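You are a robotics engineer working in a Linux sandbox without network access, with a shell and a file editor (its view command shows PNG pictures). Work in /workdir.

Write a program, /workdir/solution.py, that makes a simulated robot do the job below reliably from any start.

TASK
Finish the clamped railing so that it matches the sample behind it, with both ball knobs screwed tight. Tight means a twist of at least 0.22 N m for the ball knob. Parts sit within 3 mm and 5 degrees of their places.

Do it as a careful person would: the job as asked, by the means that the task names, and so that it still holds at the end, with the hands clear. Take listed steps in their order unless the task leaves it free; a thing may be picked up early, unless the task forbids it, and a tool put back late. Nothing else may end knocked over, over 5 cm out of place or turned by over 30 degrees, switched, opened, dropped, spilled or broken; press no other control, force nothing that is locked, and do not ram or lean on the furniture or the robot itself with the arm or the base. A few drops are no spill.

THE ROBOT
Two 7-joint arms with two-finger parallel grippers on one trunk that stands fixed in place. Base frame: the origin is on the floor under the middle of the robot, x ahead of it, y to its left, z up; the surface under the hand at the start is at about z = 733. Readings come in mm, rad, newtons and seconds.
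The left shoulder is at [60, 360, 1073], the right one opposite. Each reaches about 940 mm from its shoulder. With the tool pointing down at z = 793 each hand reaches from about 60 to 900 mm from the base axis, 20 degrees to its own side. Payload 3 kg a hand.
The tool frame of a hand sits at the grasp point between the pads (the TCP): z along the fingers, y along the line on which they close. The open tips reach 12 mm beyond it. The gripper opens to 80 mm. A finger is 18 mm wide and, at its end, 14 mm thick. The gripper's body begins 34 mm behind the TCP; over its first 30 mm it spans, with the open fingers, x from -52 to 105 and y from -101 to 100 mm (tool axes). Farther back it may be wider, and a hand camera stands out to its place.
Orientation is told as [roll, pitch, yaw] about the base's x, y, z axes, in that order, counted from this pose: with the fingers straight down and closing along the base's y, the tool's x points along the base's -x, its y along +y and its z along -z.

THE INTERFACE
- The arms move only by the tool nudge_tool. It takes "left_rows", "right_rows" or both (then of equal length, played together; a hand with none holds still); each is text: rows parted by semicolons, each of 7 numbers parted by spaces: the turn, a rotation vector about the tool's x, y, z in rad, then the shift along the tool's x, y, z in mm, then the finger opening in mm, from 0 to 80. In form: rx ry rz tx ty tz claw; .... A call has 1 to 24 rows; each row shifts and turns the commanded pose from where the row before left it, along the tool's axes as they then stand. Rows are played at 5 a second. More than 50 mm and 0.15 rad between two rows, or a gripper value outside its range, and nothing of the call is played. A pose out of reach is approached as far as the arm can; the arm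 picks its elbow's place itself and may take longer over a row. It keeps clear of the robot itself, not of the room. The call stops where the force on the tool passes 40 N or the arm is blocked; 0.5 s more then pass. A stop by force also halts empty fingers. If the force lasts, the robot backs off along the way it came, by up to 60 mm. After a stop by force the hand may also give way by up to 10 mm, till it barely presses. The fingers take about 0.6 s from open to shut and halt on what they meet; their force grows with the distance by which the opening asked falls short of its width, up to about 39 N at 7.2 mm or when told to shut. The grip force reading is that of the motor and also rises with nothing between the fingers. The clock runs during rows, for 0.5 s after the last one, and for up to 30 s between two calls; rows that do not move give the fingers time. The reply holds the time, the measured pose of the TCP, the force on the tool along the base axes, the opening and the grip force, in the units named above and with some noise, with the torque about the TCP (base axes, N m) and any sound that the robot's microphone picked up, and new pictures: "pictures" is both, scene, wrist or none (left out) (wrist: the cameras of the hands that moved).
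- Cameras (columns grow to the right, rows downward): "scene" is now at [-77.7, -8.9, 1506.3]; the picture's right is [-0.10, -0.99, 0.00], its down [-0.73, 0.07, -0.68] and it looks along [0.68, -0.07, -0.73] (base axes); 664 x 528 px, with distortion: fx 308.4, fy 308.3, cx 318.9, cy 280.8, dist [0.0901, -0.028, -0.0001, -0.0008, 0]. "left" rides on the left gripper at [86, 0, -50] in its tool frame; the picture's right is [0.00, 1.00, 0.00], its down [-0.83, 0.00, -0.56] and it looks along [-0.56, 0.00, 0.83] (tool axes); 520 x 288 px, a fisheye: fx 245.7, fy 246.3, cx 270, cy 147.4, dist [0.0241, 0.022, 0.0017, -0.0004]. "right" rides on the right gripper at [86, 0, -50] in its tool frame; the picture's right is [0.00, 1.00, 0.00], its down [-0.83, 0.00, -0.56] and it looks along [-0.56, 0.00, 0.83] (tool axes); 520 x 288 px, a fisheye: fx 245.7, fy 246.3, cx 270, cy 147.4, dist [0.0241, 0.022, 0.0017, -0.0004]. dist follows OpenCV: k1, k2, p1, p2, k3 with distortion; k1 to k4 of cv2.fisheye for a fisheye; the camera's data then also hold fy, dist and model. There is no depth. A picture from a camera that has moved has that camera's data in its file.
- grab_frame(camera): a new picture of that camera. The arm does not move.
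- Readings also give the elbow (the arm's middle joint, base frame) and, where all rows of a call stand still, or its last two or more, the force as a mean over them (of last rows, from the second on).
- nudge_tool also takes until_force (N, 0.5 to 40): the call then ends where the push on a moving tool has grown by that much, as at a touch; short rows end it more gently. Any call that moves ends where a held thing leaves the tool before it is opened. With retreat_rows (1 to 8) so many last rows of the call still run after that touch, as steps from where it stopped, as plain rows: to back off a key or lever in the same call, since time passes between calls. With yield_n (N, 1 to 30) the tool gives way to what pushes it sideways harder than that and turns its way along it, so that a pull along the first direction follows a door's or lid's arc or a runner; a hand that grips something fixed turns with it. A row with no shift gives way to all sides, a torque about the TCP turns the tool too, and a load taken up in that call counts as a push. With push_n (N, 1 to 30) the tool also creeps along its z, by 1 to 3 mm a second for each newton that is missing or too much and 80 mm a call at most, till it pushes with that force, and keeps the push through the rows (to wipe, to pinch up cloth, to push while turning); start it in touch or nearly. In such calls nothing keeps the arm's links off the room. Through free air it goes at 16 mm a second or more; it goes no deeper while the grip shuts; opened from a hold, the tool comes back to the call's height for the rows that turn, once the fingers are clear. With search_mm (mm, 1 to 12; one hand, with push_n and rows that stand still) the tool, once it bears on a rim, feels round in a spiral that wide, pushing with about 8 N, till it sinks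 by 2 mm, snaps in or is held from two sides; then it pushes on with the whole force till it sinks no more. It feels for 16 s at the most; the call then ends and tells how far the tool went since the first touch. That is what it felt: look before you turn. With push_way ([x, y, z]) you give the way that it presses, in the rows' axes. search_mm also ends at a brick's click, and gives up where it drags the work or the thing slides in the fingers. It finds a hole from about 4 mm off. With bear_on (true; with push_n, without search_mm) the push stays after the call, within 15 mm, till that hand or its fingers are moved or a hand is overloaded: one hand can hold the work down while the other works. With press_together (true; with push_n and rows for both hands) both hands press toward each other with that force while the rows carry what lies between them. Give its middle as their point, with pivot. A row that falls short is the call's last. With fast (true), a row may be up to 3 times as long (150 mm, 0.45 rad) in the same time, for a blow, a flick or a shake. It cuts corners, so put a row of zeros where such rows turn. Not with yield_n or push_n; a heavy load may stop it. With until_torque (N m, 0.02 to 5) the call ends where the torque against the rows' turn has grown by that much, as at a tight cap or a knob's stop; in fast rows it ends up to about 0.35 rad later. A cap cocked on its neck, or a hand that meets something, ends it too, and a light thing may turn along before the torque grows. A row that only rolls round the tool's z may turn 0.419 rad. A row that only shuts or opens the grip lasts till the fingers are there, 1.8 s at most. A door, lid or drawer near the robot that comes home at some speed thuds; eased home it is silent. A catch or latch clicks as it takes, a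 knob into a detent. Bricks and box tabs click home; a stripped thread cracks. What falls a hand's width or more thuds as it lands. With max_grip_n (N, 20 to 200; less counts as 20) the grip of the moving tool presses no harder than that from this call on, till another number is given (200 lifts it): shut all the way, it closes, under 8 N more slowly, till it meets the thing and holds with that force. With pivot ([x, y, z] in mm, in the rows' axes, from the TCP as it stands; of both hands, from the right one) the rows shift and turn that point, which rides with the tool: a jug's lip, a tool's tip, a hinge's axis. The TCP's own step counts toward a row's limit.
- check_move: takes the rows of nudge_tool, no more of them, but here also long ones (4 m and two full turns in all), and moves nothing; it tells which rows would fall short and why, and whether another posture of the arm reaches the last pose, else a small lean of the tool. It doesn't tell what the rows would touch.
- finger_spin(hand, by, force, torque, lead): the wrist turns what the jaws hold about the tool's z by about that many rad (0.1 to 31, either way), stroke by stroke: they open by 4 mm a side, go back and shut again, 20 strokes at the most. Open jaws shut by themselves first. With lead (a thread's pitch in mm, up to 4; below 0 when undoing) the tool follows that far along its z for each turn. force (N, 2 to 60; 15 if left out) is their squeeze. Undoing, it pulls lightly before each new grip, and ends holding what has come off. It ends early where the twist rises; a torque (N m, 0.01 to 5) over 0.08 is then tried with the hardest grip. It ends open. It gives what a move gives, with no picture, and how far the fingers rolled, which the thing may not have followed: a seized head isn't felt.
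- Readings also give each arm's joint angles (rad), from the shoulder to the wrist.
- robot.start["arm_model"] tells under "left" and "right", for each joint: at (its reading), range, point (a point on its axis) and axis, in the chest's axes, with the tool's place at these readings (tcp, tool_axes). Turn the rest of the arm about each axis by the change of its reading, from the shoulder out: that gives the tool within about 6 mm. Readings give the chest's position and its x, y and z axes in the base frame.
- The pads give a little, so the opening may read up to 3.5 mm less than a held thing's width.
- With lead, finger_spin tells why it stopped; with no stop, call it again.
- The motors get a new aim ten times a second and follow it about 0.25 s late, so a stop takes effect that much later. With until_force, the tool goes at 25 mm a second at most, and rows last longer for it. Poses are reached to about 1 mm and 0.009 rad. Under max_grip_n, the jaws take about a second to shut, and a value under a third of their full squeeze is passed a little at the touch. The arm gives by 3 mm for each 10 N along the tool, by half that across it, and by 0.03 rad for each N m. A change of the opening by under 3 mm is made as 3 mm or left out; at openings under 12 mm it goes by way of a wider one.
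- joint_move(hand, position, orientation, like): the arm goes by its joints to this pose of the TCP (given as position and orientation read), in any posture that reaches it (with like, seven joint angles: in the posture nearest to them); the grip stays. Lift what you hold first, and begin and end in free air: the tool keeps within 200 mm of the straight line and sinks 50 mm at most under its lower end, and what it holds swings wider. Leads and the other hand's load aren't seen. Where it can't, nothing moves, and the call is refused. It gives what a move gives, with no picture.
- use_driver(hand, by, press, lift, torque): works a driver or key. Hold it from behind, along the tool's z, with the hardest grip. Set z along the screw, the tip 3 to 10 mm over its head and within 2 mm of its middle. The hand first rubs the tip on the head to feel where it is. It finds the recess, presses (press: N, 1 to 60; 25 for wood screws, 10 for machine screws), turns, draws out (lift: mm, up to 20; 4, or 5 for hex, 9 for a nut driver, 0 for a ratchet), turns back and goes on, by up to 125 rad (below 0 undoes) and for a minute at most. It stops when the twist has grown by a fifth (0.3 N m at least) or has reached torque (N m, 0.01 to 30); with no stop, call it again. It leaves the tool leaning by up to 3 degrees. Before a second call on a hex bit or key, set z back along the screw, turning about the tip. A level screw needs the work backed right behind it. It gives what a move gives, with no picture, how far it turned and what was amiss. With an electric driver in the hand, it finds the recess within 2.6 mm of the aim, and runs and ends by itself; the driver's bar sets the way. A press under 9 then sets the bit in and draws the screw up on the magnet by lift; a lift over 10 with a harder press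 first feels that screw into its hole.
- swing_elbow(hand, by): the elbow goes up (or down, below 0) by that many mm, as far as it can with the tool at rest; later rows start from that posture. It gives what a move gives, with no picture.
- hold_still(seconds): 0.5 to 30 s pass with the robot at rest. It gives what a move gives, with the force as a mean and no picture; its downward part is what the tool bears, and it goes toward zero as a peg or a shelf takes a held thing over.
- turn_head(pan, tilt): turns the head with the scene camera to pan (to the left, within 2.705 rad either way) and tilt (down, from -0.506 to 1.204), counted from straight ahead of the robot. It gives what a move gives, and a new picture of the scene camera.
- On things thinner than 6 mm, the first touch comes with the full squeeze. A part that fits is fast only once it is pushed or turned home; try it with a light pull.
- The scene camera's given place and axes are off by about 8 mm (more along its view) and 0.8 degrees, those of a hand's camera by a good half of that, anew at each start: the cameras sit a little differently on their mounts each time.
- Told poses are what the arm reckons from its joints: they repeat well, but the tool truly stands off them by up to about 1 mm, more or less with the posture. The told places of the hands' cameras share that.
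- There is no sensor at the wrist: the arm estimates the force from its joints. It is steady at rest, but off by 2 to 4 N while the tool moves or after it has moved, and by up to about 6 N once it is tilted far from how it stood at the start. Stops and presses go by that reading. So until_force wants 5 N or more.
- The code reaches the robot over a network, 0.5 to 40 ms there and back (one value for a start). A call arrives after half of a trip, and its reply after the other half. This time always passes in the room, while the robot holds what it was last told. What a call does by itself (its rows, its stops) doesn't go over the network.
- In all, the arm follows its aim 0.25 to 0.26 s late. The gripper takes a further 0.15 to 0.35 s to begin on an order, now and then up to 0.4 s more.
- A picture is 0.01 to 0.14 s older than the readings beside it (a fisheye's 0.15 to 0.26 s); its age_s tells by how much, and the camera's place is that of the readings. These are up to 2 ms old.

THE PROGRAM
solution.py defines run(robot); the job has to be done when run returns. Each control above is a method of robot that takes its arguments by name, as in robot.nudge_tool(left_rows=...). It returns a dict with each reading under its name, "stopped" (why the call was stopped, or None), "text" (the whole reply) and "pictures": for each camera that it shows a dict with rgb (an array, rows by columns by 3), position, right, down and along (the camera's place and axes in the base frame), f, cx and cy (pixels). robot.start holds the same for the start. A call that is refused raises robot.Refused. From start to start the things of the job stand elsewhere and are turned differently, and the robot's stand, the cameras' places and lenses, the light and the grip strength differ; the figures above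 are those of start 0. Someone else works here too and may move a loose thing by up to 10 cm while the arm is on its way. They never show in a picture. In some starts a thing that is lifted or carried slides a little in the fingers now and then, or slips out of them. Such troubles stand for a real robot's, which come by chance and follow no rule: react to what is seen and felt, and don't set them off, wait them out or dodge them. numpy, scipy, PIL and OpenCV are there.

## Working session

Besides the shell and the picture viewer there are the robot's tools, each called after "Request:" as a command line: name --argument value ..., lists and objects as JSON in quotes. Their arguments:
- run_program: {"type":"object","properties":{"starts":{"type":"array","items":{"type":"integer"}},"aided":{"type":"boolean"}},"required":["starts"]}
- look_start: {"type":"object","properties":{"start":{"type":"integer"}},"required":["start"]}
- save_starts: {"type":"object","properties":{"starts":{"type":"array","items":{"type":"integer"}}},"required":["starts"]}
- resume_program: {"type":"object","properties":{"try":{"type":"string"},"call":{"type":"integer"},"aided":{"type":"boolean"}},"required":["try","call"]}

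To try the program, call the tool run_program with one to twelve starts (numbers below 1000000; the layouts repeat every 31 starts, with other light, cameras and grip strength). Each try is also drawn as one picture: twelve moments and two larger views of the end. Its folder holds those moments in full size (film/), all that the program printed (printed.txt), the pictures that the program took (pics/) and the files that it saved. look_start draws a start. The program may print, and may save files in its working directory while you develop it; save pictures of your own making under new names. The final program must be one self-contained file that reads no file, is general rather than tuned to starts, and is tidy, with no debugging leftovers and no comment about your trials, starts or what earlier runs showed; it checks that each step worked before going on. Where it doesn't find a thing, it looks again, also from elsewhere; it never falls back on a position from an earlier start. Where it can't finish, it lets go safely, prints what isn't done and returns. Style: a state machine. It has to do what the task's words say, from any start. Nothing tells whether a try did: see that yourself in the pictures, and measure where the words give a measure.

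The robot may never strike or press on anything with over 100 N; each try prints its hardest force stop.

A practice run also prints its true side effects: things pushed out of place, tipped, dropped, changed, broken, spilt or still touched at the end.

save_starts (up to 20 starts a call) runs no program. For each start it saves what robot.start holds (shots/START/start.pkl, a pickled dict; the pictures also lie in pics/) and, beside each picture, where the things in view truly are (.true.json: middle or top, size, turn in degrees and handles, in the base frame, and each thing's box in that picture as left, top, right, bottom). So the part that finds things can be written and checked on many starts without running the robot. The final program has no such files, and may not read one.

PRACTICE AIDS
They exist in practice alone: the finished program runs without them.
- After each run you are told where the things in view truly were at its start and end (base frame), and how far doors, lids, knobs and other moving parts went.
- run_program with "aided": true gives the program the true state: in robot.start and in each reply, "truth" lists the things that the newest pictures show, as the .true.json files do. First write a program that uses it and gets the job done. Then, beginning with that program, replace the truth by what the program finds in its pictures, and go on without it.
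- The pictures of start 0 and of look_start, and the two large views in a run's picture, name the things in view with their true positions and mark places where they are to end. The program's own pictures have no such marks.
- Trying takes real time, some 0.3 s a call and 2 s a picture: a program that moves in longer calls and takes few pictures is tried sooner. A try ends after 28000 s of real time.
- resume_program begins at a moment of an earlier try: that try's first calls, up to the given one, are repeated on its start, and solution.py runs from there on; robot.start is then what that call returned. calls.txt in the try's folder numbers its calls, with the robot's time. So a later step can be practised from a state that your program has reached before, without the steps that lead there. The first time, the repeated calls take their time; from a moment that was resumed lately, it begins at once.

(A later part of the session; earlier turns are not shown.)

```bash
cd /workdir && cat dev/src/05_arm.py dev/src/06_grips.py
```

```text
# ---------------------------------------------------------------- room to move in

class Terrain:
    """The heights of things over the table, once for each of several margins round them."""
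    MARGINS = np.array([1, 2.5, 4, 7, 12, 20, 35, 70])
    CORNER, CELLS = np.array([200, -1000]), np.array([1000, 1900])

    def __init__(self, things):
        self.things = things
        self.heights = np.full((len(self.MARGINS), *self.CELLS), 15, np.uint16)
        self.heights[-1] = 10 * self.MARGINS[-1]
        ring = yawed(np.linspace(0, 2 * np.pi, 16, endpoint=False))[:, :2, 0]
        corners = [carried(t.pose, piece.corners) for t in things for piece in t.shape.pieces]
        for points in sorted(corners, key=lambda c: c[:, 2].max()):
            foot = cv2.convexHull((points[:, :2] - self.CORNER).astype(np.float32))
            for margin, layer in zip(self.MARGINS, self.heights):
                wide = (foot + (margin - 0.5) * ring).reshape(-1, 2)[:, ::-1]
                height = 10 * max(points[:, 2].max() - TABLE + margin, 1.5)
                cv2.fillConvexPoly(layer, cv2.convexHull(np.round(wide * 8).astype(np.int32)), height, shift=3)

    def room(self, clouds):
        """The widest margin that each cloud of points keeps from the things; 0 where it touches."""
        cells = np.clip(np.round(clouds[..., :2] - self.CORNER).astype(np.int32), 0, self.CELLS - 1)
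        index = (cells[..., 0] * self.CELLS[1] + cells[..., 1]).reshape(-1, clouds.shape[-2])
        heights = 10 * (clouds[..., 2] - TABLE).reshape(index.shape)
        room, left = np.zeros(len(index)), np.arange(len(index))
        for margin, layer in zip(self.MARGINS, self.heights):
            left = left[(heights[left] > layer.ravel()[index[left]]).all(1)]
            room[left] = margin
        return room.reshape(clouds.shape[:-2])


# ---------------------------------------------------------------- an arm

class Arm:
    """Predicts the postures that the arm takes when its tool is led along a path."""
    NEUTRAL = np.array([0, -0.2, 0, 2.2, 0, 1.15, 0])
    STRETCHED_ELBOW = 0.62

    def __init__(self, model, chest):
        self.zero, self.limits = np.array(model["at"]), np.array(model["range"])
        self.limits[3, 0] = self.STRETCHED_ELBOW
        self.points = carried(chest, np.array(model["point"]))
        self.axes = unit(np.array(model["axis"]) @ axes(chest).T)
        self.tool = chest @ pose(model["tcp"], np.array(model["tool_axes"]).T)
        self.skews = np.cross(np.eye(3), self.axes[:, None])
        self.shoulder = self.points[0]
        self.neutral = np.append(self.NEUTRAL[:6], self.limits[6].mean())
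        tool, _, joint_axes = self.forward(self.neutral[None])
        self.middle_yaw = np.arctan2(-tool[0, 1, 0], -tool[0, 0, 0])
        self.yaw_signs = np.sign(joint_axes[0, [0, 6], 2])

    def forward(self, joints):
        """Tool poses, and a point on and the direction of each joint's axis."""
        rotation, shift = np.tile(np.eye(3), (len(joints), 1, 1)), np.zeros((len(joints), 3))
        points, directions = np.empty((2, len(joints), 7, 3))
        angles = (joints - self.zero).T[:, :, None, None]
        for k, (skew, sine, cosine) in enumerate(zip(self.skews, np.sin(angles), np.cos(angles))):
            points[:, k], directions[:, k] = rotation @ self.points[k] + shift, rotation @ self.axes[k]
            rotation = rotation @ (np.eye(3) + sine * skew + (1 - cosine) * (skew @ skew))
            shift = points[:, k] - rotation @ self.points[k]
        return pose(shift, rotation) @ self.tool, points, directions

    def approach(self, joints, goals, rounds):
        """Least joint motion toward the goal poses; also gives how far off they remain, in mm."""
        for _ in range(rounds):
            tools, points, directions = self.forward(joints)
            twist = np.cross(axes(tools), axes(goals), axis=1).sum(2) / 2
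            error = np.concatenate([(place(goals) - place(tools)) / 1000, twist], 1)
            slopes = np.concatenate([np.cross(directions, place(tools)[:, None] - points) / 1000, directions], 2)
            damped = np.swapaxes(slopes, 1, 2) @ slopes + 2e-5 * np.eye(6)
            step = (slopes @ np.linalg.solve(damped, error[..., None]))[..., 0]
            joints = joints + step / np.maximum(1, np.abs(step).max(1, keepdims=True) / 0.35)
        return joints, np.linalg.norm(error * [1000, 1000, 1000, 200, 200, 200], axis=1)

    def slack(self, joints):
        return np.minimum(joints - self.limits[:, 0], self.limits[:, 1] - joints).min(-1)

    def links(self, joints):
        """Points down the middle of the forearm and the wrist."""
        tools, points, _ = self.forward(joints)
        elbow, wrist, flange = points[:, 3], points[:, 5], place(tools) - 207 * tools[:, :3, 2]
        forearm = [elbow + share * (wrist - elbow) for share in np.linspace(0, 1, 6)]
        return np.stack(forearm + [flange, place(tools) - 150 * tools[:, :3, 2]], 1)

    def bearing(self, positions):
        return np.arctan2(positions[..., 1] - self.shoulder[1], positions[..., 0] - self.shoulder[0])

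    def course(self, tools):
        """Poses as position, lean from straight down, and yaw within the wrist's range."""
        lean = shortest_turn(-UP, tools[..., :3, 2])
        level = turn(-lean) @ axes(tools)
        middle = self.middle_yaw + self.bearing(place(tools))
        yaw = middle + wrapped(np.arctan2(-level[..., 1, 0], -level[..., 0, 0]) - middle)
        return np.concatenate([place(tools), lean[..., :2], yaw[..., None]], -1)

    @staticmethod
    def poses(course):
        lean = np.concatenate([course[..., 3:5], 0 * course[..., :1]], -1)
        return pose(course[..., :3], turn(lean) @ yawed(course[..., 5]) @ TOOL_DOWN)

    def drawn_in(self, course, height):
        """The same yaw with the tool straight down at an easy reach, where it can roll freely."""
        out = course[..., :2] - self.shoulder[:2]
        easy = course.copy()
        easy[..., :2] = self.shoulder[:2] + unit(out) * np.clip(np.linalg.norm(out, axis=-1, keepdims=True), 400, 620)
        easy[..., 2], easy[..., 3:5] = height, 0
        return easy

    def solve(self, tools):
        """Postures for poses, as reached from the neutral one, and their slack (below 0: out of reach)."""
        goal = self.course(tools)
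        easy, bearing = self.drawn_in(goal, 1000), self.bearing(goal)
        joints = np.tile(self.neutral, (len(goal), 1))
        joints[:, [0, 6]] += self.yaw_signs * np.stack([bearing, goal[:, 5] - bearing - self.middle_yaw], 1)
        for share in np.linspace(0, 1, 7):
            joints, _ = self.approach(joints, self.poses(easy + share * (goal - easy)), 2)
        joints, miss = self.approach(joints, tools, 4)
        return joints, np.where(miss < 1, self.slack(joints), -1)

    def follow(self, joints, path):
        """The postures along a path, or None where the arm cannot keep to it."""
        least, postures = min(0.02, self.slack(joints) - 0.03), [joints[None]]
        for goal in path:
            posture, miss = self.approach(postures[-1], goal[None], 3)
            if miss[0] > 3 or self.slack(posture[0]) < least or np.abs(posture - postures[-1]).max() > 0.5:
                return None
            postures.append(posture)
        return np.concatenate(postures[1:])


def steps_along(corners, stride, twist):
    """A course through some corners, cut into steps of at most stride mm and twist rad."""
    steps = []
    for a, b in zip(corners, corners[1:]):
        spin = np.linalg.norm(b[3:5] - a[3:5]) + abs(b[5] - a[5])
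        count = int(np.ceil(max(np.linalg.norm(b[:3] - a[:3]) / stride, spin / twist)))
        steps += [a + (b - a) * k / count for k in range(1, count + 1)]
    return np.array(steps or corners[-1:])


def clear_of_arm(links, tools, other_arm):
    """Whether an arm's links and hand keep away from the points along the other arm."""
    own = np.concatenate([links, carried(tools, np.array([[0, -60, -60], [0, 60, -60], [60, 0, -40]]))], 1)
    return np.linalg.norm(own[:, :, None] - other_arm, axis=-1).min((1, 2)) > 170


def find_route(arm, joints, start, goal, cloud, terrain, other_arm, pace):
    """The shortest of some ways up, over and down that the arm can follow with room all round."""
    first, last = arm.course(start), arm.course(goal)
    lowest = max(first[2], last[2])

    def raised(course, height):
        return np.concatenate([course[:2], [max(height, course[2])], course[3:]])

    ways = [[first, last]]
    for height in [lowest, lowest + 40] + [h for h in (920, 1000, 1070, 1130, 1200) if h > lowest + 60]:
        for up, down in itertools.product((height, first[2] + 40, 0), (height, last[2] + 40, 0)):
            ends = raised(first, min(up, height)), raised(last, min(down, height))
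            easy = arm.drawn_in(first, height), arm.drawn_in(last, height)
            ways += [[first, ends[0], *middle, ends[1], last] for middle in ([], easy[:1], easy[1:], easy)]
    distinct = {np.round(steps_along(way, 60, 0.3), 1).tobytes(): way for way in ways}
    fallback = None
    for way in sorted(distinct.values(), key=lambda way: len(steps_along(way, 20, 0.06))):
        fine = steps_along(way, 16, 0.08)
        passing = np.minimum(*(np.abs((fine - end) * [1, 1, 0, 200, 200, 200]).max(1) for end in (first, last)))
        clouds = carried(arm.poses(fine), cloud)
        room = np.minimum(terrain.room(clouds), clouds[..., 2].min(1) - TABLE)
        if (room < np.minimum(7, passing / 4 - 1)).any():
            continue
        roomy = (room >= np.minimum(20, passing / 4 - 1)).all()
        if fallback is not None and not roomy:
            continue
        path = arm.poses(steps_along(way, *pace))
        postures = arm.follow(joints, path)
        if postures is None:
            continue
        links = arm.links(postures)
        if (terrain.room(links) >= 70).all() and clear_of_arm(links, path, other_arm)[len(path) // 8:].all():
            if roomy:
                return path
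            fallback = path
    return fallback
# ---------------------------------------------------------------- ways to grip a part

@dataclass(eq=False)
class Grip:
    """The tool's pose in a part's axes, the width between the pads, and how much this grip is liked."""
    tool: np.ndarray
    width: float
    merit: float
    pitch: float
    along: float


def grips_on(shape, choices, to_shape=np.eye(4)):
    """Grips at places along a part's axis, pitched toward its foot, that keep the hand off the part."""
    grips = []
    for (along, degrees, merit), flip in itertools.product(choices, (1, -1)):
        pitch = np.radians(degrees)
        z, x = -np.array([np.cos(pitch), 0, np.sin(pitch)]), flip * np.array([np.sin(pitch), 0, -np.cos(pitch)])
        tool = to_shape @ pose(along * UP - 2 * z, np.array([x, np.cross(z, x), z]).T)
        skin = carried(inverse(tool), shape.skin)
        if not any(((skin > low - 3) & (skin < high + 3)).all(1).any() for low, high in HAND_BODY):
            between = skin[(np.abs(skin[:, 0]) < 10) & (skin[:, 2] < 12)]
            grips.append(Grip(tool, 2 * np.abs(between[:, 1]).max(), merit, pitch, along))
    return grips


def baluster_grips(shape, places):
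    crosswise = [(along, degrees, merit - abs(degrees) / 100) for along, merit in places for degrees in range(-30, 31, 15)]
    return grips_on(shape, crosswise + [(71, 45, 0), (-71, -45, -0.5), (71, 60, 0), (71, 75, 0), (71, 90, 0.2)])


GRIPS = {
    VASE: baluster_grips(VASE, [(-31, 0.3), (38, 0), (71, -0.3), (-71, -0.3)]),
    BOBBIN: baluster_grips(BOBBIN, [(0, 0.3), (42, 0), (71, -0.3)]),
    KNOB: grips_on(KNOB, [(0, degrees, degrees / 180) for degrees in (45, 60, 75, 90)]),
    RAIL: grips_on(RAIL, [(along, degrees, -abs(along) / 60 - abs(degrees) / 40)
                          for along in range(-60, 61, 20) for degrees in (0, -10, 10, -20, 20, -30, 30)],
                   pose(rotation=np.array([[0, 0, 1], [0, -1, 0], [1, 0, 0]])))}
SAME_POSES = {BOBBIN: [pose(), pose(rotation=turn([np.pi, 0, 0]))], RAIL: [pose(), pose(rotation=yawed(np.pi))]}
GAPS = (2.5, 4, 7, 12)


def fitting_grips(shape):
    """The grips with which a part can be put into the railing."""
    if shape is RAIL:
        return GRIPS[shape]
    if shape is KNOB:
        return [g for g in GRIPS[shape] if g.pitch > 1.5]
    return [g for g in GRIPS[shape] if g.along > 60 and g.pitch > 0.5]


def upright(at):
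    return np.abs(at[..., 2, 2]) > 0.8


def spun_level(at):
    """A round part's pose, spun about its axis till its x axis points as far up as it can."""
    return at @ pose(rotation=yawed(np.arctan2(at[..., 2, 1], at[..., 2, 0])))


def spins(shape, at, coarse=False):
    """The turns about its axis by which a grip on a part can be shifted."""
    if not shape.round:
        degrees = [0]
    elif upright(at).all():
        degrees = np.arange(0, 360, 45 if coarse else 10)
    else:
        degrees = [0] if coarse else np.arange(-24, 25, 8)
    return pose(rotation=yawed(np.radians(degrees)))


def off_table(tools):
    """Draws tools back along their fingers, by a few mm at most, till the tips clear the table."""
    tips = carried(tools, grid([-9, 9], [-30, 30], [12]))[..., 2].min(-1)
    back = np.clip((TABLE + 3.5 - tips) / np.maximum(-tools[..., 2, 2], 0.3), 0, 6)
    return shifted(tools, -back[..., None] * tools[..., :3, 2])


def way_out(tools):
    """The steepest way up in the plane of the pads."""
    return unit(UP - tools[..., :3, 1] * tools[..., 2, 1, None])


@dataclass
class Hold:
    """A hand at a grip on a part."""
    hand: str
    grip: Grip
    part_pose: np.ndarray
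    tool: np.ndarray
    opening: float
    ease: float
    score: float


class Planner:
    """Finds holds on parts, and free spots on the table from which a part can be fitted."""

    def __init__(self, arms):
        self.arms = arms

    @staticmethod
    def ease(tools, width, terrain):
        """How far hands may be off before they touch anything, and the opening that allows most."""
        ease, opening = np.zeros(len(tools)), np.zeros(len(tools))
        left = np.flatnonzero((tools[:, 2, 2] < -0.45) & (terrain.room(carried(tools, finger_cloud(width + 5))) > 0))
        body = carried(tools[left], BODY_CLOUD)
        body_room = np.minimum(terrain.room(body), 2 * (body[..., 2].min(1, initial=np.inf) - TABLE - 2))
        for gap in GAPS:
            fingers = terrain.room(carried(tools[left], finger_cloud(width + 2 * gap)))
            room = np.minimum(np.minimum(fingers, body_room), gap)
            better = room > ease[left]
            ease[left[better]], opening[left[better]] = room[better], width + 2 * gap
        return ease, opening

    def rate(self, hand, tools, ease, terrain, lift):
        """Scores for tool poses that the arm reaches, also lift mm higher; minus infinity for the others."""
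        arm, scores = self.arms[hand], np.full(len(tools), -np.inf)
        left = np.flatnonzero((ease > 0) & (np.linalg.norm(place(tools) - arm.shoulder, axis=1) < 1000))
        if len(left):
            joints, slack = arm.solve(tools[left])
            above, miss = arm.approach(joints, shifted(tools[left], lift * UP), 4)
            slack = np.where(miss < 1, np.minimum(slack, arm.slack(above)), -1)
            good = (slack > 0.04) & (terrain.room(arm.links(joints)) >= 70)
            merit = (np.log(ease[left]) + 0.7 * np.log(np.clip(slack, 0.01, 0.4) / 0.4)
                     - np.abs(tools[left, 2, 1]) - 0.1 * np.abs(joints[:, [2, 4, 6]]).sum(1))
            scores[left[good]] = merit[good]
        return scores

    def holds(self, shape, at, terrain, grips=None, hands=HANDS, either_way=True):
        """The best hold of each hand with each grip on a part at a pose, best first."""
        starts = [at @ same for same in SAME_POSES.get(shape, [pose()])] if either_way else [at]
        poses = np.concatenate([(spun_level(start) if shape.round else start) @ spins(shape, start) for start in starts])
        grips = GRIPS[shape] if grips is None else grips
        tools = off_table(np.array([poses @ grip.tool for grip in grips]))
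        ease, opening = np.swapaxes([self.ease(t, grip.width, terrain) for t, grip in zip(tools, grips)], 0, 1)
        holds = []
        for hand in hands:
            scores = self.rate(hand, tools.reshape(-1, 4, 4), ease.ravel(), terrain, 35).reshape(ease.shape)
            holds += [Hold(hand, grips[g], poses[k], tools[g, k], opening[g, k], ease[g, k], scores[g, k] + grips[g].merit)
                      for g, k in enumerate(scores.argmax(1)) if scores[g, k] > -np.inf]
        return sorted(holds, key=lambda hold: -hold.score)

    def best_at(self, hold, shape, spots, terrain):
        """The best score of a hold's hand and grip on a part at each of some spots."""
        turns = spins(shape, spots, coarse=True)
        tools = off_table(spots[:, None] @ turns @ hold.grip.tool).reshape(-1, 4, 4)
        ease = self.ease(tools, hold.grip.width, terrain)[0]
        return self.rate(hold.hand, tools, ease * (ease >= 4), terrain, 35).reshape(len(spots), -1).max(1)

    @staticmethod
    def free_spots(shape, terrain, depth):
        """Resting poses on the table, nearer than depth, with room round the part; and that room."""
        yaws = {KNOB: [0], RAIL: np.radians([60, 75, 90, 105, 120, 240, 255, 270, 285, 300])}.get(shape, np.radians(range(0, 360, 30)))
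        x, y, yaw = grid(np.arange(380, depth, 40), np.arange(-480, 481, 40), yaws).T
        spots = resting(shape, x, y, yaw, shape in (VASE, BOBBIN))
        clouds = carried(spots, shape.cloud)
        clouds[..., 2] = TABLE + 2
        room = terrain.room(clouds)
        on_table = (clouds[..., 0].min(1) > 350) & (clouds[..., 0].max(1) < depth) & (np.abs(clouds[..., 1]).max(1) < 530)
        return spots[on_table & (room >= 20)], room[on_table & (room >= 20)]

    def way_station(self, part, picks, fits, terrain, depth):
        """A pick, and a spot to lay the part where a grip that can fit it also takes it up."""
        spots, room = self.free_spots(part.shape, terrain, depth)
        if not len(spots):
            return None
        later = np.max([self.best_at(fit, part.shape, spots, terrain) + fit.score for fit in fits], axis=0)
        later += np.log(room) - np.linalg.norm(place(spots) - place(part.pose), axis=1) / 600
        options = []
        for hand in HANDS:
            own = [pick for pick in picks if pick.hand == hand][:5]
            near = np.linalg.norm(place(spots)[:, :2] - self.arms[hand].shoulder[:2], axis=1) < 780
            best = np.argsort(np.where(near, -later, np.inf))[:120]
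            for pick in own:
                scores = self.best_at(pick, part.shape, spots[best], terrain) + later[best] + 2 * pick.score
                options.append((scores.max(), pick, spots[best[scores.argmax()]]))
        score, pick, spot = max(options, key=lambda option: option[0])
        return (pick, spot) if score > -np.inf else None
```

```bash
cd /workdir && cat dev/src/07_rig.py dev/tail_collect.py dev/S.py dev/t8.py dev/t4.py
```

```text
# ---------------------------------------------------------------- the robot

FREE_PACE, LOADED_PACE, SLOW_PACE = (40, 0.13), (28, 0.1), (10, 0.05)


class Rig:
    """Keeps the readings and the commanded poses, and turns paths into rows."""

    def __init__(self, robot):
        self.robot, self.readings = robot, dict(robot.start)
        chest = pose(self.readings["chest position"], np.array(self.readings["chest axes"]).T)
        self.arms = {hand: Arm(self.readings["arm_model"][hand], chest) for hand in HANDS}
        self.cameras = {name: Camera(np.repeat([5, 0.009] if name in HANDS else [10, 0.015], 3))
                        for name in HANDS + ("scene",)}
        self.aims = {hand: self.tool(hand) for hand in HANDS}
        self.openings = {hand: min(self.width(hand), 80) for hand in HANDS}
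        pictures = self.readings["pictures"]
        self.mounts = {hand: inverse(self.tool(hand)) @ told_pose(pictures[hand]) for hand in HANDS}
        for name, picture in pictures.items():
            self.view(name, picture)

    def call(self, control, **arguments):
        try:
            reply = getattr(self.robot, control)(**arguments)
        except self.robot.Refused as refusal:
            raise Setback(f"{control} was refused: {refusal}") from None
        self.readings.update(reply)
        return reply

    def tool(self, hand):
        rotation = Rotation.from_euler("xyz", self.readings[f"{hand}_orientation"]).as_matrix()
        return pose(self.readings[f"{hand}_position"], rotation @ TOOL_DOWN)

    def joints(self, hand):
        return np.array(self.readings[f"{hand}_joint angles"], float)

    def width(self, hand):
        return self.readings[f"{hand}_gripper_width"]

    def force(self, hand):
        return np.array(self.readings[f"{hand}_contact_force"], float)

    def other_arm(self, hand):
        """Points along the arm and across the hand that is not this one."""
        other = HANDS[hand == "left"]
        across = carried(self.tool(other), np.array([[0, -60, -60], [0, 60, -60], [60, 0, -40]]))
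        return np.concatenate([self.arms[other].links(self.joints(other)[None])[0], across])

    def view(self, name, picture):
        boxes = [hand_boxes(self.tool(hand), self.width(hand)) for hand in HANDS]
        for hand in set(HANDS) - {name}:
            arm = self.arms[hand]
            links = arm.links(self.joints(hand)[None])[0]
            links = np.concatenate([links, np.linspace(arm.shoulder, links[0], 4)[:-1]])
            boxes += [(pose(links), np.full((len(links), 3), 65.0)),
                      (self.tool(hand)[None] @ pose([70, 0, -60]), np.array([[40.0, 18, 28]]))]
        told = self.tool(name) @ self.mounts[name] if name in HANDS else told_pose(picture)
        return View(picture, told, self.cameras[name], joined(*boxes))

    def look(self, name):
        return self.view(name, self.call("grab_frame", camera=name)["pictures"][name])

    def settle_aim(self, hand, aim):
        """The commanded pose cannot be far from the measured one; after a stop it is not known otherwise."""
        tool = self.tool(hand)
        gap = inverse(tool) @ aim
        shift, spin = place(gap), turn_vector(axes(gap))
        believed = np.linalg.norm(shift) < 2.5 and np.linalg.norm(spin) < 0.02
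        self.aims[hand] = tool @ pose(np.clip(shift, -0.8, 0.8), turn(np.clip(spin, -0.005, 0.005))) if believed else tool

    def play(self, hand, path, opening=None, **options):
        """Leads the tool through some poses and lets it come to rest; gives why it stopped, if it did."""
        if opening is not None:
            self.openings[hand] = float(np.clip(opening, 0, 80))
        path = list(path)
        path += [path[-1] if path else self.aims[hand]] * 2
        while path:
            part, path = path[:24], path[24:]
            steps = inverse(np.array([self.aims[hand]] + part[:-1])) @ np.array(part)
            rows = "; ".join(" ".join(f"{x:.5f}" for x in (*spin, *shift, self.openings[hand]))
                             for spin, shift in zip(turn_vector(axes(steps)), place(steps)))
            stopped = self.call("nudge_tool", **{f"{hand}_rows": rows}, **options)["stopped"]
            self.settle_aim(hand, self.tool(hand) if stopped else part[-1])
            if stopped:
                return stopped
        return None

    def glide(self, hand, goal, pace=SLOW_PACE, **options):
        """A straight move; gives why it stopped, if it did."""
        start = self.aims[hand]
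        shift, spin = place(goal) - place(start), turn_vector(axes(goal) @ axes(start).T)
        count = int(np.ceil(max(np.linalg.norm(shift) / pace[0], np.linalg.norm(spin) / pace[1], 1)))
        shares = np.arange(1, count + 1)[:, None] / count
        return self.play(hand, pose(place(start) + shares * shift, turn(shares * spin) @ axes(start)), **options)

    def miss(self, hand, goal):
        """How far the tool is from a pose, with 0.01 rad counted as 1 mm."""
        gap = inverse(goal) @ self.tool(hand)
        return max(np.linalg.norm(place(gap)), 100 * np.linalg.norm(turn_vector(axes(gap))))

    def route(self, hand, goal, terrain, load=None):
        cloud = hand_cloud(self.width(hand))
        if load is not None:
            cloud = np.concatenate([cloud, load])
        return find_route(self.arms[hand], self.joints(hand), self.aims[hand], goal, cloud, terrain,
                          self.other_arm(hand), FREE_PACE if load is None else LOADED_PACE)

    def travel(self, hand, goal, terrain, load=None, opening=None):
        """Takes the hand, and the points of its load, to a pose through free air; False if there is no way."""
        path = self.route(hand, goal, terrain, load)
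        if path is None:
            return False
        stopped = self.play(hand, path, opening)
        if not stopped and 2 < self.miss(hand, goal) < 40:
            stopped = self.glide(hand, goal)
        if stopped or self.miss(hand, goal) > 4:
            raise Setback(f"the {hand} hand did not get there: {stopped or 'it fell short'}")
        return True

    def rest_pose(self, hand):
        arm = self.arms[hand]
        side = np.sign(arm.shoulder[1])
        return arm.poses(np.array([arm.shoulder[0] + 330, arm.shoulder[1] + side * 230, 1140, 0, 0, side * 0.3]))

    def park(self, hand, terrain):
        """Takes a hand to its side of the table, and the arm to an easy posture."""
        rest, arm = self.rest_pose(hand), self.arms[hand]
        easy = arm.solve(rest[None])[0][0]
        if self.miss(hand, rest) > 5 and not self.travel(hand, rest, terrain, opening=80):
            high = arm.course(self.aims[hand])
            high[:3] = arm.drawn_in(high, 1180)[:3]
            self.glide(hand, shifted(self.aims[hand], 60 * UP), until_force=15)
            self.glide(hand, arm.poses(high), LOADED_PACE)
        if np.abs(self.joints(hand) - easy).max() > 0.25 and place(self.tool(hand))[2] > 1100:
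            angles = Rotation.from_matrix(axes(rest) @ TOOL_DOWN).as_euler("xyz")
            self.call("joint_move", hand=hand, position=place(rest).tolist(), orientation=angles.tolist(), like=easy.tolist())
            self.settle_aim(hand, rest)
        if self.miss(hand, rest) > 30:
            raise Setback(f"the {hand} hand did not get back to its side")

    def viewpoints(self, hand, points, distance, terrain, boxes, earlier):
        """Tool poses from which a hand's camera sees some points, best first; unlike the earlier views if it can."""
        arm, target = self.arms[hand], points.mean(0)
        leans = [(0, 0)] + [size * yawed(a)[:2, 0] for size in (0.3, 0.6) for a in np.arange(6) * np.pi / 3]
        course = np.array([[0, 0, 0, *lean, yaw] for lean in leans for yaw in np.arange(12) * np.pi / 6])
        rotations = axes(arm.poses(course))
        sight = rotations @ unit(np.array([-0.46, 0, 0.89]))
        ranges = distance * np.array([1, 1.25, 1.55, 1.9])[:, None, None]
        tools = pose(target - ranges * sight - rotations @ place(HAND_CAMERA), rotations).reshape(-1, 4, 4)
        tools = tools[(place(tools)[:, 0] > 300) & (terrain.room(carried(tools, hand_cloud(80)[::2])) >= 20)
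                      & (place(tools)[:, 2] > TABLE + 90)]
        if len(tools):
            joints, slack = arm.solve(tools)
            links = arm.links(joints)
            tools = tools[(slack > 0.15) & (terrain.room(links) >= 70) & clear_of_arm(links, tools, self.other_arm(hand))]
        if not len(tools):
            return tools
        cameras = tools @ HAND_CAMERA
        x, y, z = np.moveaxis(carried(inverse(cameras), points), -1, 0)
        seen = (np.abs(np.arctan2(x, np.hypot(y, z))) < 0.85) & (np.abs(np.arctan2(y, z) + 0.08) < 0.43)
        seen &= ~hidden(place(cameras)[:, None], points, boxes)
        score = 4 * seen.mean(1) - 1.5 * np.log(np.linalg.norm(place(cameras) - target, axis=1) / distance)
        score -= 0.5 * angle_between(tools[:, :3, 2], -UP)
        score -= np.linalg.norm((arm.course(tools) - arm.course(self.aims[hand])) * [1, 1, 1, 200, 200, 150], axis=1) / 900
        if earlier:
            apart = [angle_between(place(cameras) - target, view.eye - target)
                     + 0.5 * np.linalg.norm(turn_vector(axes(cameras) @ axes(view.pose).T), axis=1) for view in earlier]
            score += 2 * np.minimum(np.min(apart, axis=0), 1.3)
        return tools[np.argsort(-score)]

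    def look_at(self, hand, points, distance, terrain, boxes, earlier=()):
        """A picture of some points by a hand's camera, or None if the hand finds no place for it."""
        for tool in self.viewpoints(hand, points, distance, terrain, boxes, earlier)[:6]:
            if self.travel(hand, tool, terrain, opening=80):
                return self.look(hand)
        return None
import pickle
def run(robot):
    rig=Rig(robot); st=robot.start; tr=st['truth']
    te=sorted([x['centre'] for x in tr if x['name'].startswith('teal')])
    F=pose([te[0][0]+30,te[0][1]+310,769],yawed(np.pi/2)); out={'start':st,'views':[]}
    guard=Thing(Shape('x',[block((-450,-400,-36),(450,-130,290),'other',50)]),F)
    fixed=[Thing(FRAME,F),guard]+[true_teal(t) for t in te]
    T=Terrain(fixed); B=solids(fixed[:1])
    raw=rig.view
    def view(name,picture):
        v=raw(name,picture); out['views'].append((tag,name,picture,v.robot_boxes,{k:x for k,x in rig.readings.items() if k not in('pictures','text','arm_model')})); return v
    rig.view=view
    for h in HANDS: rig.park(h,T)
    tag='scene'; rig.look('scene')
    for h,side in zip(HANDS,(1,-1)):
        vs=[]
        for d in (330,200,280,240):
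            tag='cal'; v=rig.look_at(h,carried(F,np.array([[x,0,2] for x in SLOT_X]+[[x,0,190] for x in(-178,178)][:2*(d>300)])),d,T,B,vs)
            if v: vs.append(v)
        for tag,xs,ys in (('back',(0,100,200,300),(-48,-90,-160)),('side',(250,370,490),(-120,20,160)),('front',(0,120,240),(50,150,280))):
            v=rig.look_at(h,carried(F,grid(side*np.array(xs),ys,[-20])),330,T,B)
        rig.park(h,T)
    pickle.dump(out,open('views.pkl','wb'))
def true_teal(c): return Thing(BOBBIN,pose(c))
import sys,pickle,json,time,glob; sys.path.insert(0,'/workdir/dev')
import build
open('/tmp/sol_dev.py','w').write(build.source()); sys.path.insert(0,'/tmp')
from sol_dev import *
import sol_dev
np.set_printoptions(suppress=True,linewidth=200,precision=2)
NOBOX=solids([])
def overlay(view,items,boxes=NOBOX,sc=3,crop=None,reach=2.5):
    im=np.clip(view.rgb*150,0,255); im=(255*(im/255)**0.75).astype(np.uint8)[...,::-1]
    im=cv2.resize(im,None,fx=sc,fy=sc,interpolation=cv2.INTER_CUBIC); allp=[]
    for shape,at in items:
        e=find_edges(view,shape,at,boxes,reach)
        if not len(e.points): continue
        px=view.project(carried(at,e.points))[0]; allp.append(px)
        for p,t,w,d in zip(px,e.targets,e.weights,e.due):
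            cv2.circle(im,tuple(((p+.5)*sc).astype(int)),1,(0,255,0) if w>.3 else (0,0,255) if d else (255,128,0),-1)
            if w>.3: cv2.line(im,tuple(((p+.5)*sc).astype(int)),tuple(((t+.5)*sc).astype(int)),(0,255,255),1)
    if crop is not None and allp:
        p=np.concatenate(allp); a=np.maximum(p.min(0)-crop,0)*sc; b=(p.max(0)+crop)*sc; im=im[int(a[1]):int(b[1]),int(a[0]):int(b[0])]
    return im[::-1,::-1].copy() if view.fisheye else im
def sheet(ims,path='/workdir/dev/a.png',W=1900):
    rows=[];cur=[];w=0
    for i in ims:
        if cur and w+i.shape[1]>W: rows.append(cur);cur=[];w=0
        cur.append(i); w+=i.shape[1]+4
    rows.append(cur); out=[]
    for r in rows:
        H=max(i.shape[0] for i in r); x=np.hstack([cv2.copyMakeBorder(i,0,H-i.shape[0]+4,0,4,0) for i in r]); out.append(x)
    Wm=max(o.shape[1] for o in out); cv2.imwrite(path,np.vstack([cv2.copyMakeBorder(o,0,0,0,Wm-o.shape[1],0) for o in out]))
def true_thing(t):
    n=t['name']; c=np.array(t['centre'],float); yaw=np.radians(t['yaw']); tilt=np.radians(t['tilt'])
    if n=='top rail': return Thing(RAIL,pose(c,yawed(yaw)))
    R=yawed(yaw)@turn([tilt,0,0])
    if n.startswith('ball'): return Thing(KNOB,pose(c+4*R[:,2],R))
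    return Thing(VASE if n.startswith('brown') else BOBBIN,pose(c,R))
def start(s): return pickle.load(open(f'/workdir/shots/{s}/start.pkl','rb'))
def arms_of(st):
    chest=pose(st['chest position'],np.array(st['chest axes']).T)
    return {h:Arm(st['arm_model'][h],chest) for h in HANDS}
def truth(s):
    d={}
    for c in('scene','left','right'):
        for t in json.load(open(f'/workdir/shots/{s}/pics/000_{c}.true.json'))['things']: d[tuple(t['centre'])]=t
    ts=list(d.values()); te=sorted([x['centre'] for x in ts if x['name'].startswith('teal')])
    x0,y0=te[0][0]+30,te[0][1]+310
    F=pose([x0,y0,769],yawed(np.pi/2))
    parts=[true_thing(t) for t in ts if t['name'].split()[0] in('brown','teal','top','ball')]
    fixed=[Thing(FRAME,F),Thing(LONG_RACK,pose([x0,y0+310,743])),Thing(SHORT_RACK,pose([x0+5,y0-310,743])),Thing(SAMPLE,pose([x0+260,y0,827],yawed(np.pi/2)))]
    return F,parts,fixed
def load_views(s):
    f=sorted(glob.glob(f'/workdir/runs/*_start{s}/views.pkl'))[-1]; d=pickle.load(open(f,'rb'))
    class R: start=d['start']
    rig=Rig(R); out=[]
    for t,n,p,b,r in d['views']: rig.readings.update(r); out.append((t,n,rig.view(n,p),r))
    return rig,out
from S import *
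def err(t,parts):
    c=[p for p in parts if p.shape is t.shape]
    if not c: return ''
    p=min(c,key=lambda p:np.linalg.norm(place(p.pose)-place(t.pose))); k=0 if t.shape is RAIL else 2
    a=np.degrees(angle_between(p.pose[:3,k],t.pose[:3,k])); a=min(a,180-a) if t.shape is not VASE else a
    return f'{t.shape.name[:2]}{np.round(place(t.pose)-place(p.pose),1)}{a:.0f}'.replace('  ',' ')
if __name__=='__main__':
  for s in map(int,sys.argv[1:]):
    rig,V=load_views(s); F,parts,fixed=truth(s); vs=[v for t,n,v,r in V]; t0=time.time()
    F1=find_frame(vs[0]); t1=time.time()
    f=fit_shape(FRAME,F1,vs,NOBOX,level_prior(769,give=.5),reaches=(30,22,16,12,8,6,4,2.5,2),calibrate=list(rig.cameras.values())); t2=time.time()
    S=find_sample(vs,f.pose); known=[Thing(FRAME,f.pose),Thing(SAMPLE,S)]
    pat=read_sample(vs,S,solids(known[:1])); t3=time.time()
    found=find_parts(vs,f.pose,known,[VASE]*3+[BOBBIN]*2+[KNOB]*2+[RAIL,LONG_RACK,SHORT_RACK]); t4=time.time()
    print(s,place(F1)-place(F),place(f.pose)-place(F),round(f.support,2),'S',(place(S)-place(F)).round(),pat and ''.join(p[0].name[0]+'_^'[not p[1]] for p in pat),len(found),np.round(np.diff([t0,t1,t2,t3,t4]),1))
    print('   ',' '.join(err(t,parts) if t.shape.name!='rack' else f'rack{(place(t.pose)-place(F)).round()}' for t in found))
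    pickle.dump([(['FRAME','SAMPLE','VASE','BOBBIN','KNOB','RAIL','LONG_RACK','SHORT_RACK'][[FRAME,SAMPLE,VASE,BOBBIN,KNOB,RAIL,LONG_RACK,SHORT_RACK].index(t.shape)],t.pose) for t in known+found],open(f'/tmp/found{s}.pkl','wb'))
  sheet([overlay(V[k][2],[(t.shape,t.pose) for t in known[1:]+found],sc=1.8) for k in (1,3,6,8,11,13)])
from S import *
def gs(h): return f"{h.hand[0]}({h.grip.along},{np.degrees(h.grip.pitch):.0f}) e{h.ease:.0f} s{h.score:.1f}"
print({k.name:len(v) for k,v in GRIPS.items()},len(BODY_CLOUD))
for s in map(int,sys.argv[1:]):
    F,parts,fixed=truth(s); P=Planner(arms_of(start(s))); t0=time.time()
    line=f'{s} {place(F)[:2]} '
    T=Terrain(fixed); full=[Thing(VASE,seat(VASE,F,x)) for x in SLOT_X]
    for x in (-112,0,112):
        f=[h for h in P.holds(VASE,seat(VASE,F,x),T,fitting_grips(VASE),either_way=False) if h.grip.pitch<.8]; line+=f' slot{x}:'+(gs(f[0]) if f else 'NONE')
    f=P.holds(RAIL,seat(RAIL,F),Terrain(fixed+full),either_way=False); line+=' rail:'+(gs(f[0]) if f else 'NONE')
    for x in (-178,178):
        f=P.holds(KNOB,seat(KNOB,F,x),Terrain(fixed+[Thing(RAIL,seat(RAIL,F))]),fitting_grips(KNOB),either_way=False); line+=f' knob{x}:'+(gs(f[0]) if f else 'NONE')
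    print(line); line='    '
    for p in parts:
        f=P.holds(p.shape,p.pose,Terrain(fixed+[q for q in parts if q is not p]))
        if not f or f[0].ease<4 or f[0].score<0.3: line+=f' {p.shape.name[:5]}{place(p.pose)[:2]}:'+(gs(f[0]) if f else 'NONE')
    print(line,len(parts),f'{time.time()-t0:.1f}s')
```

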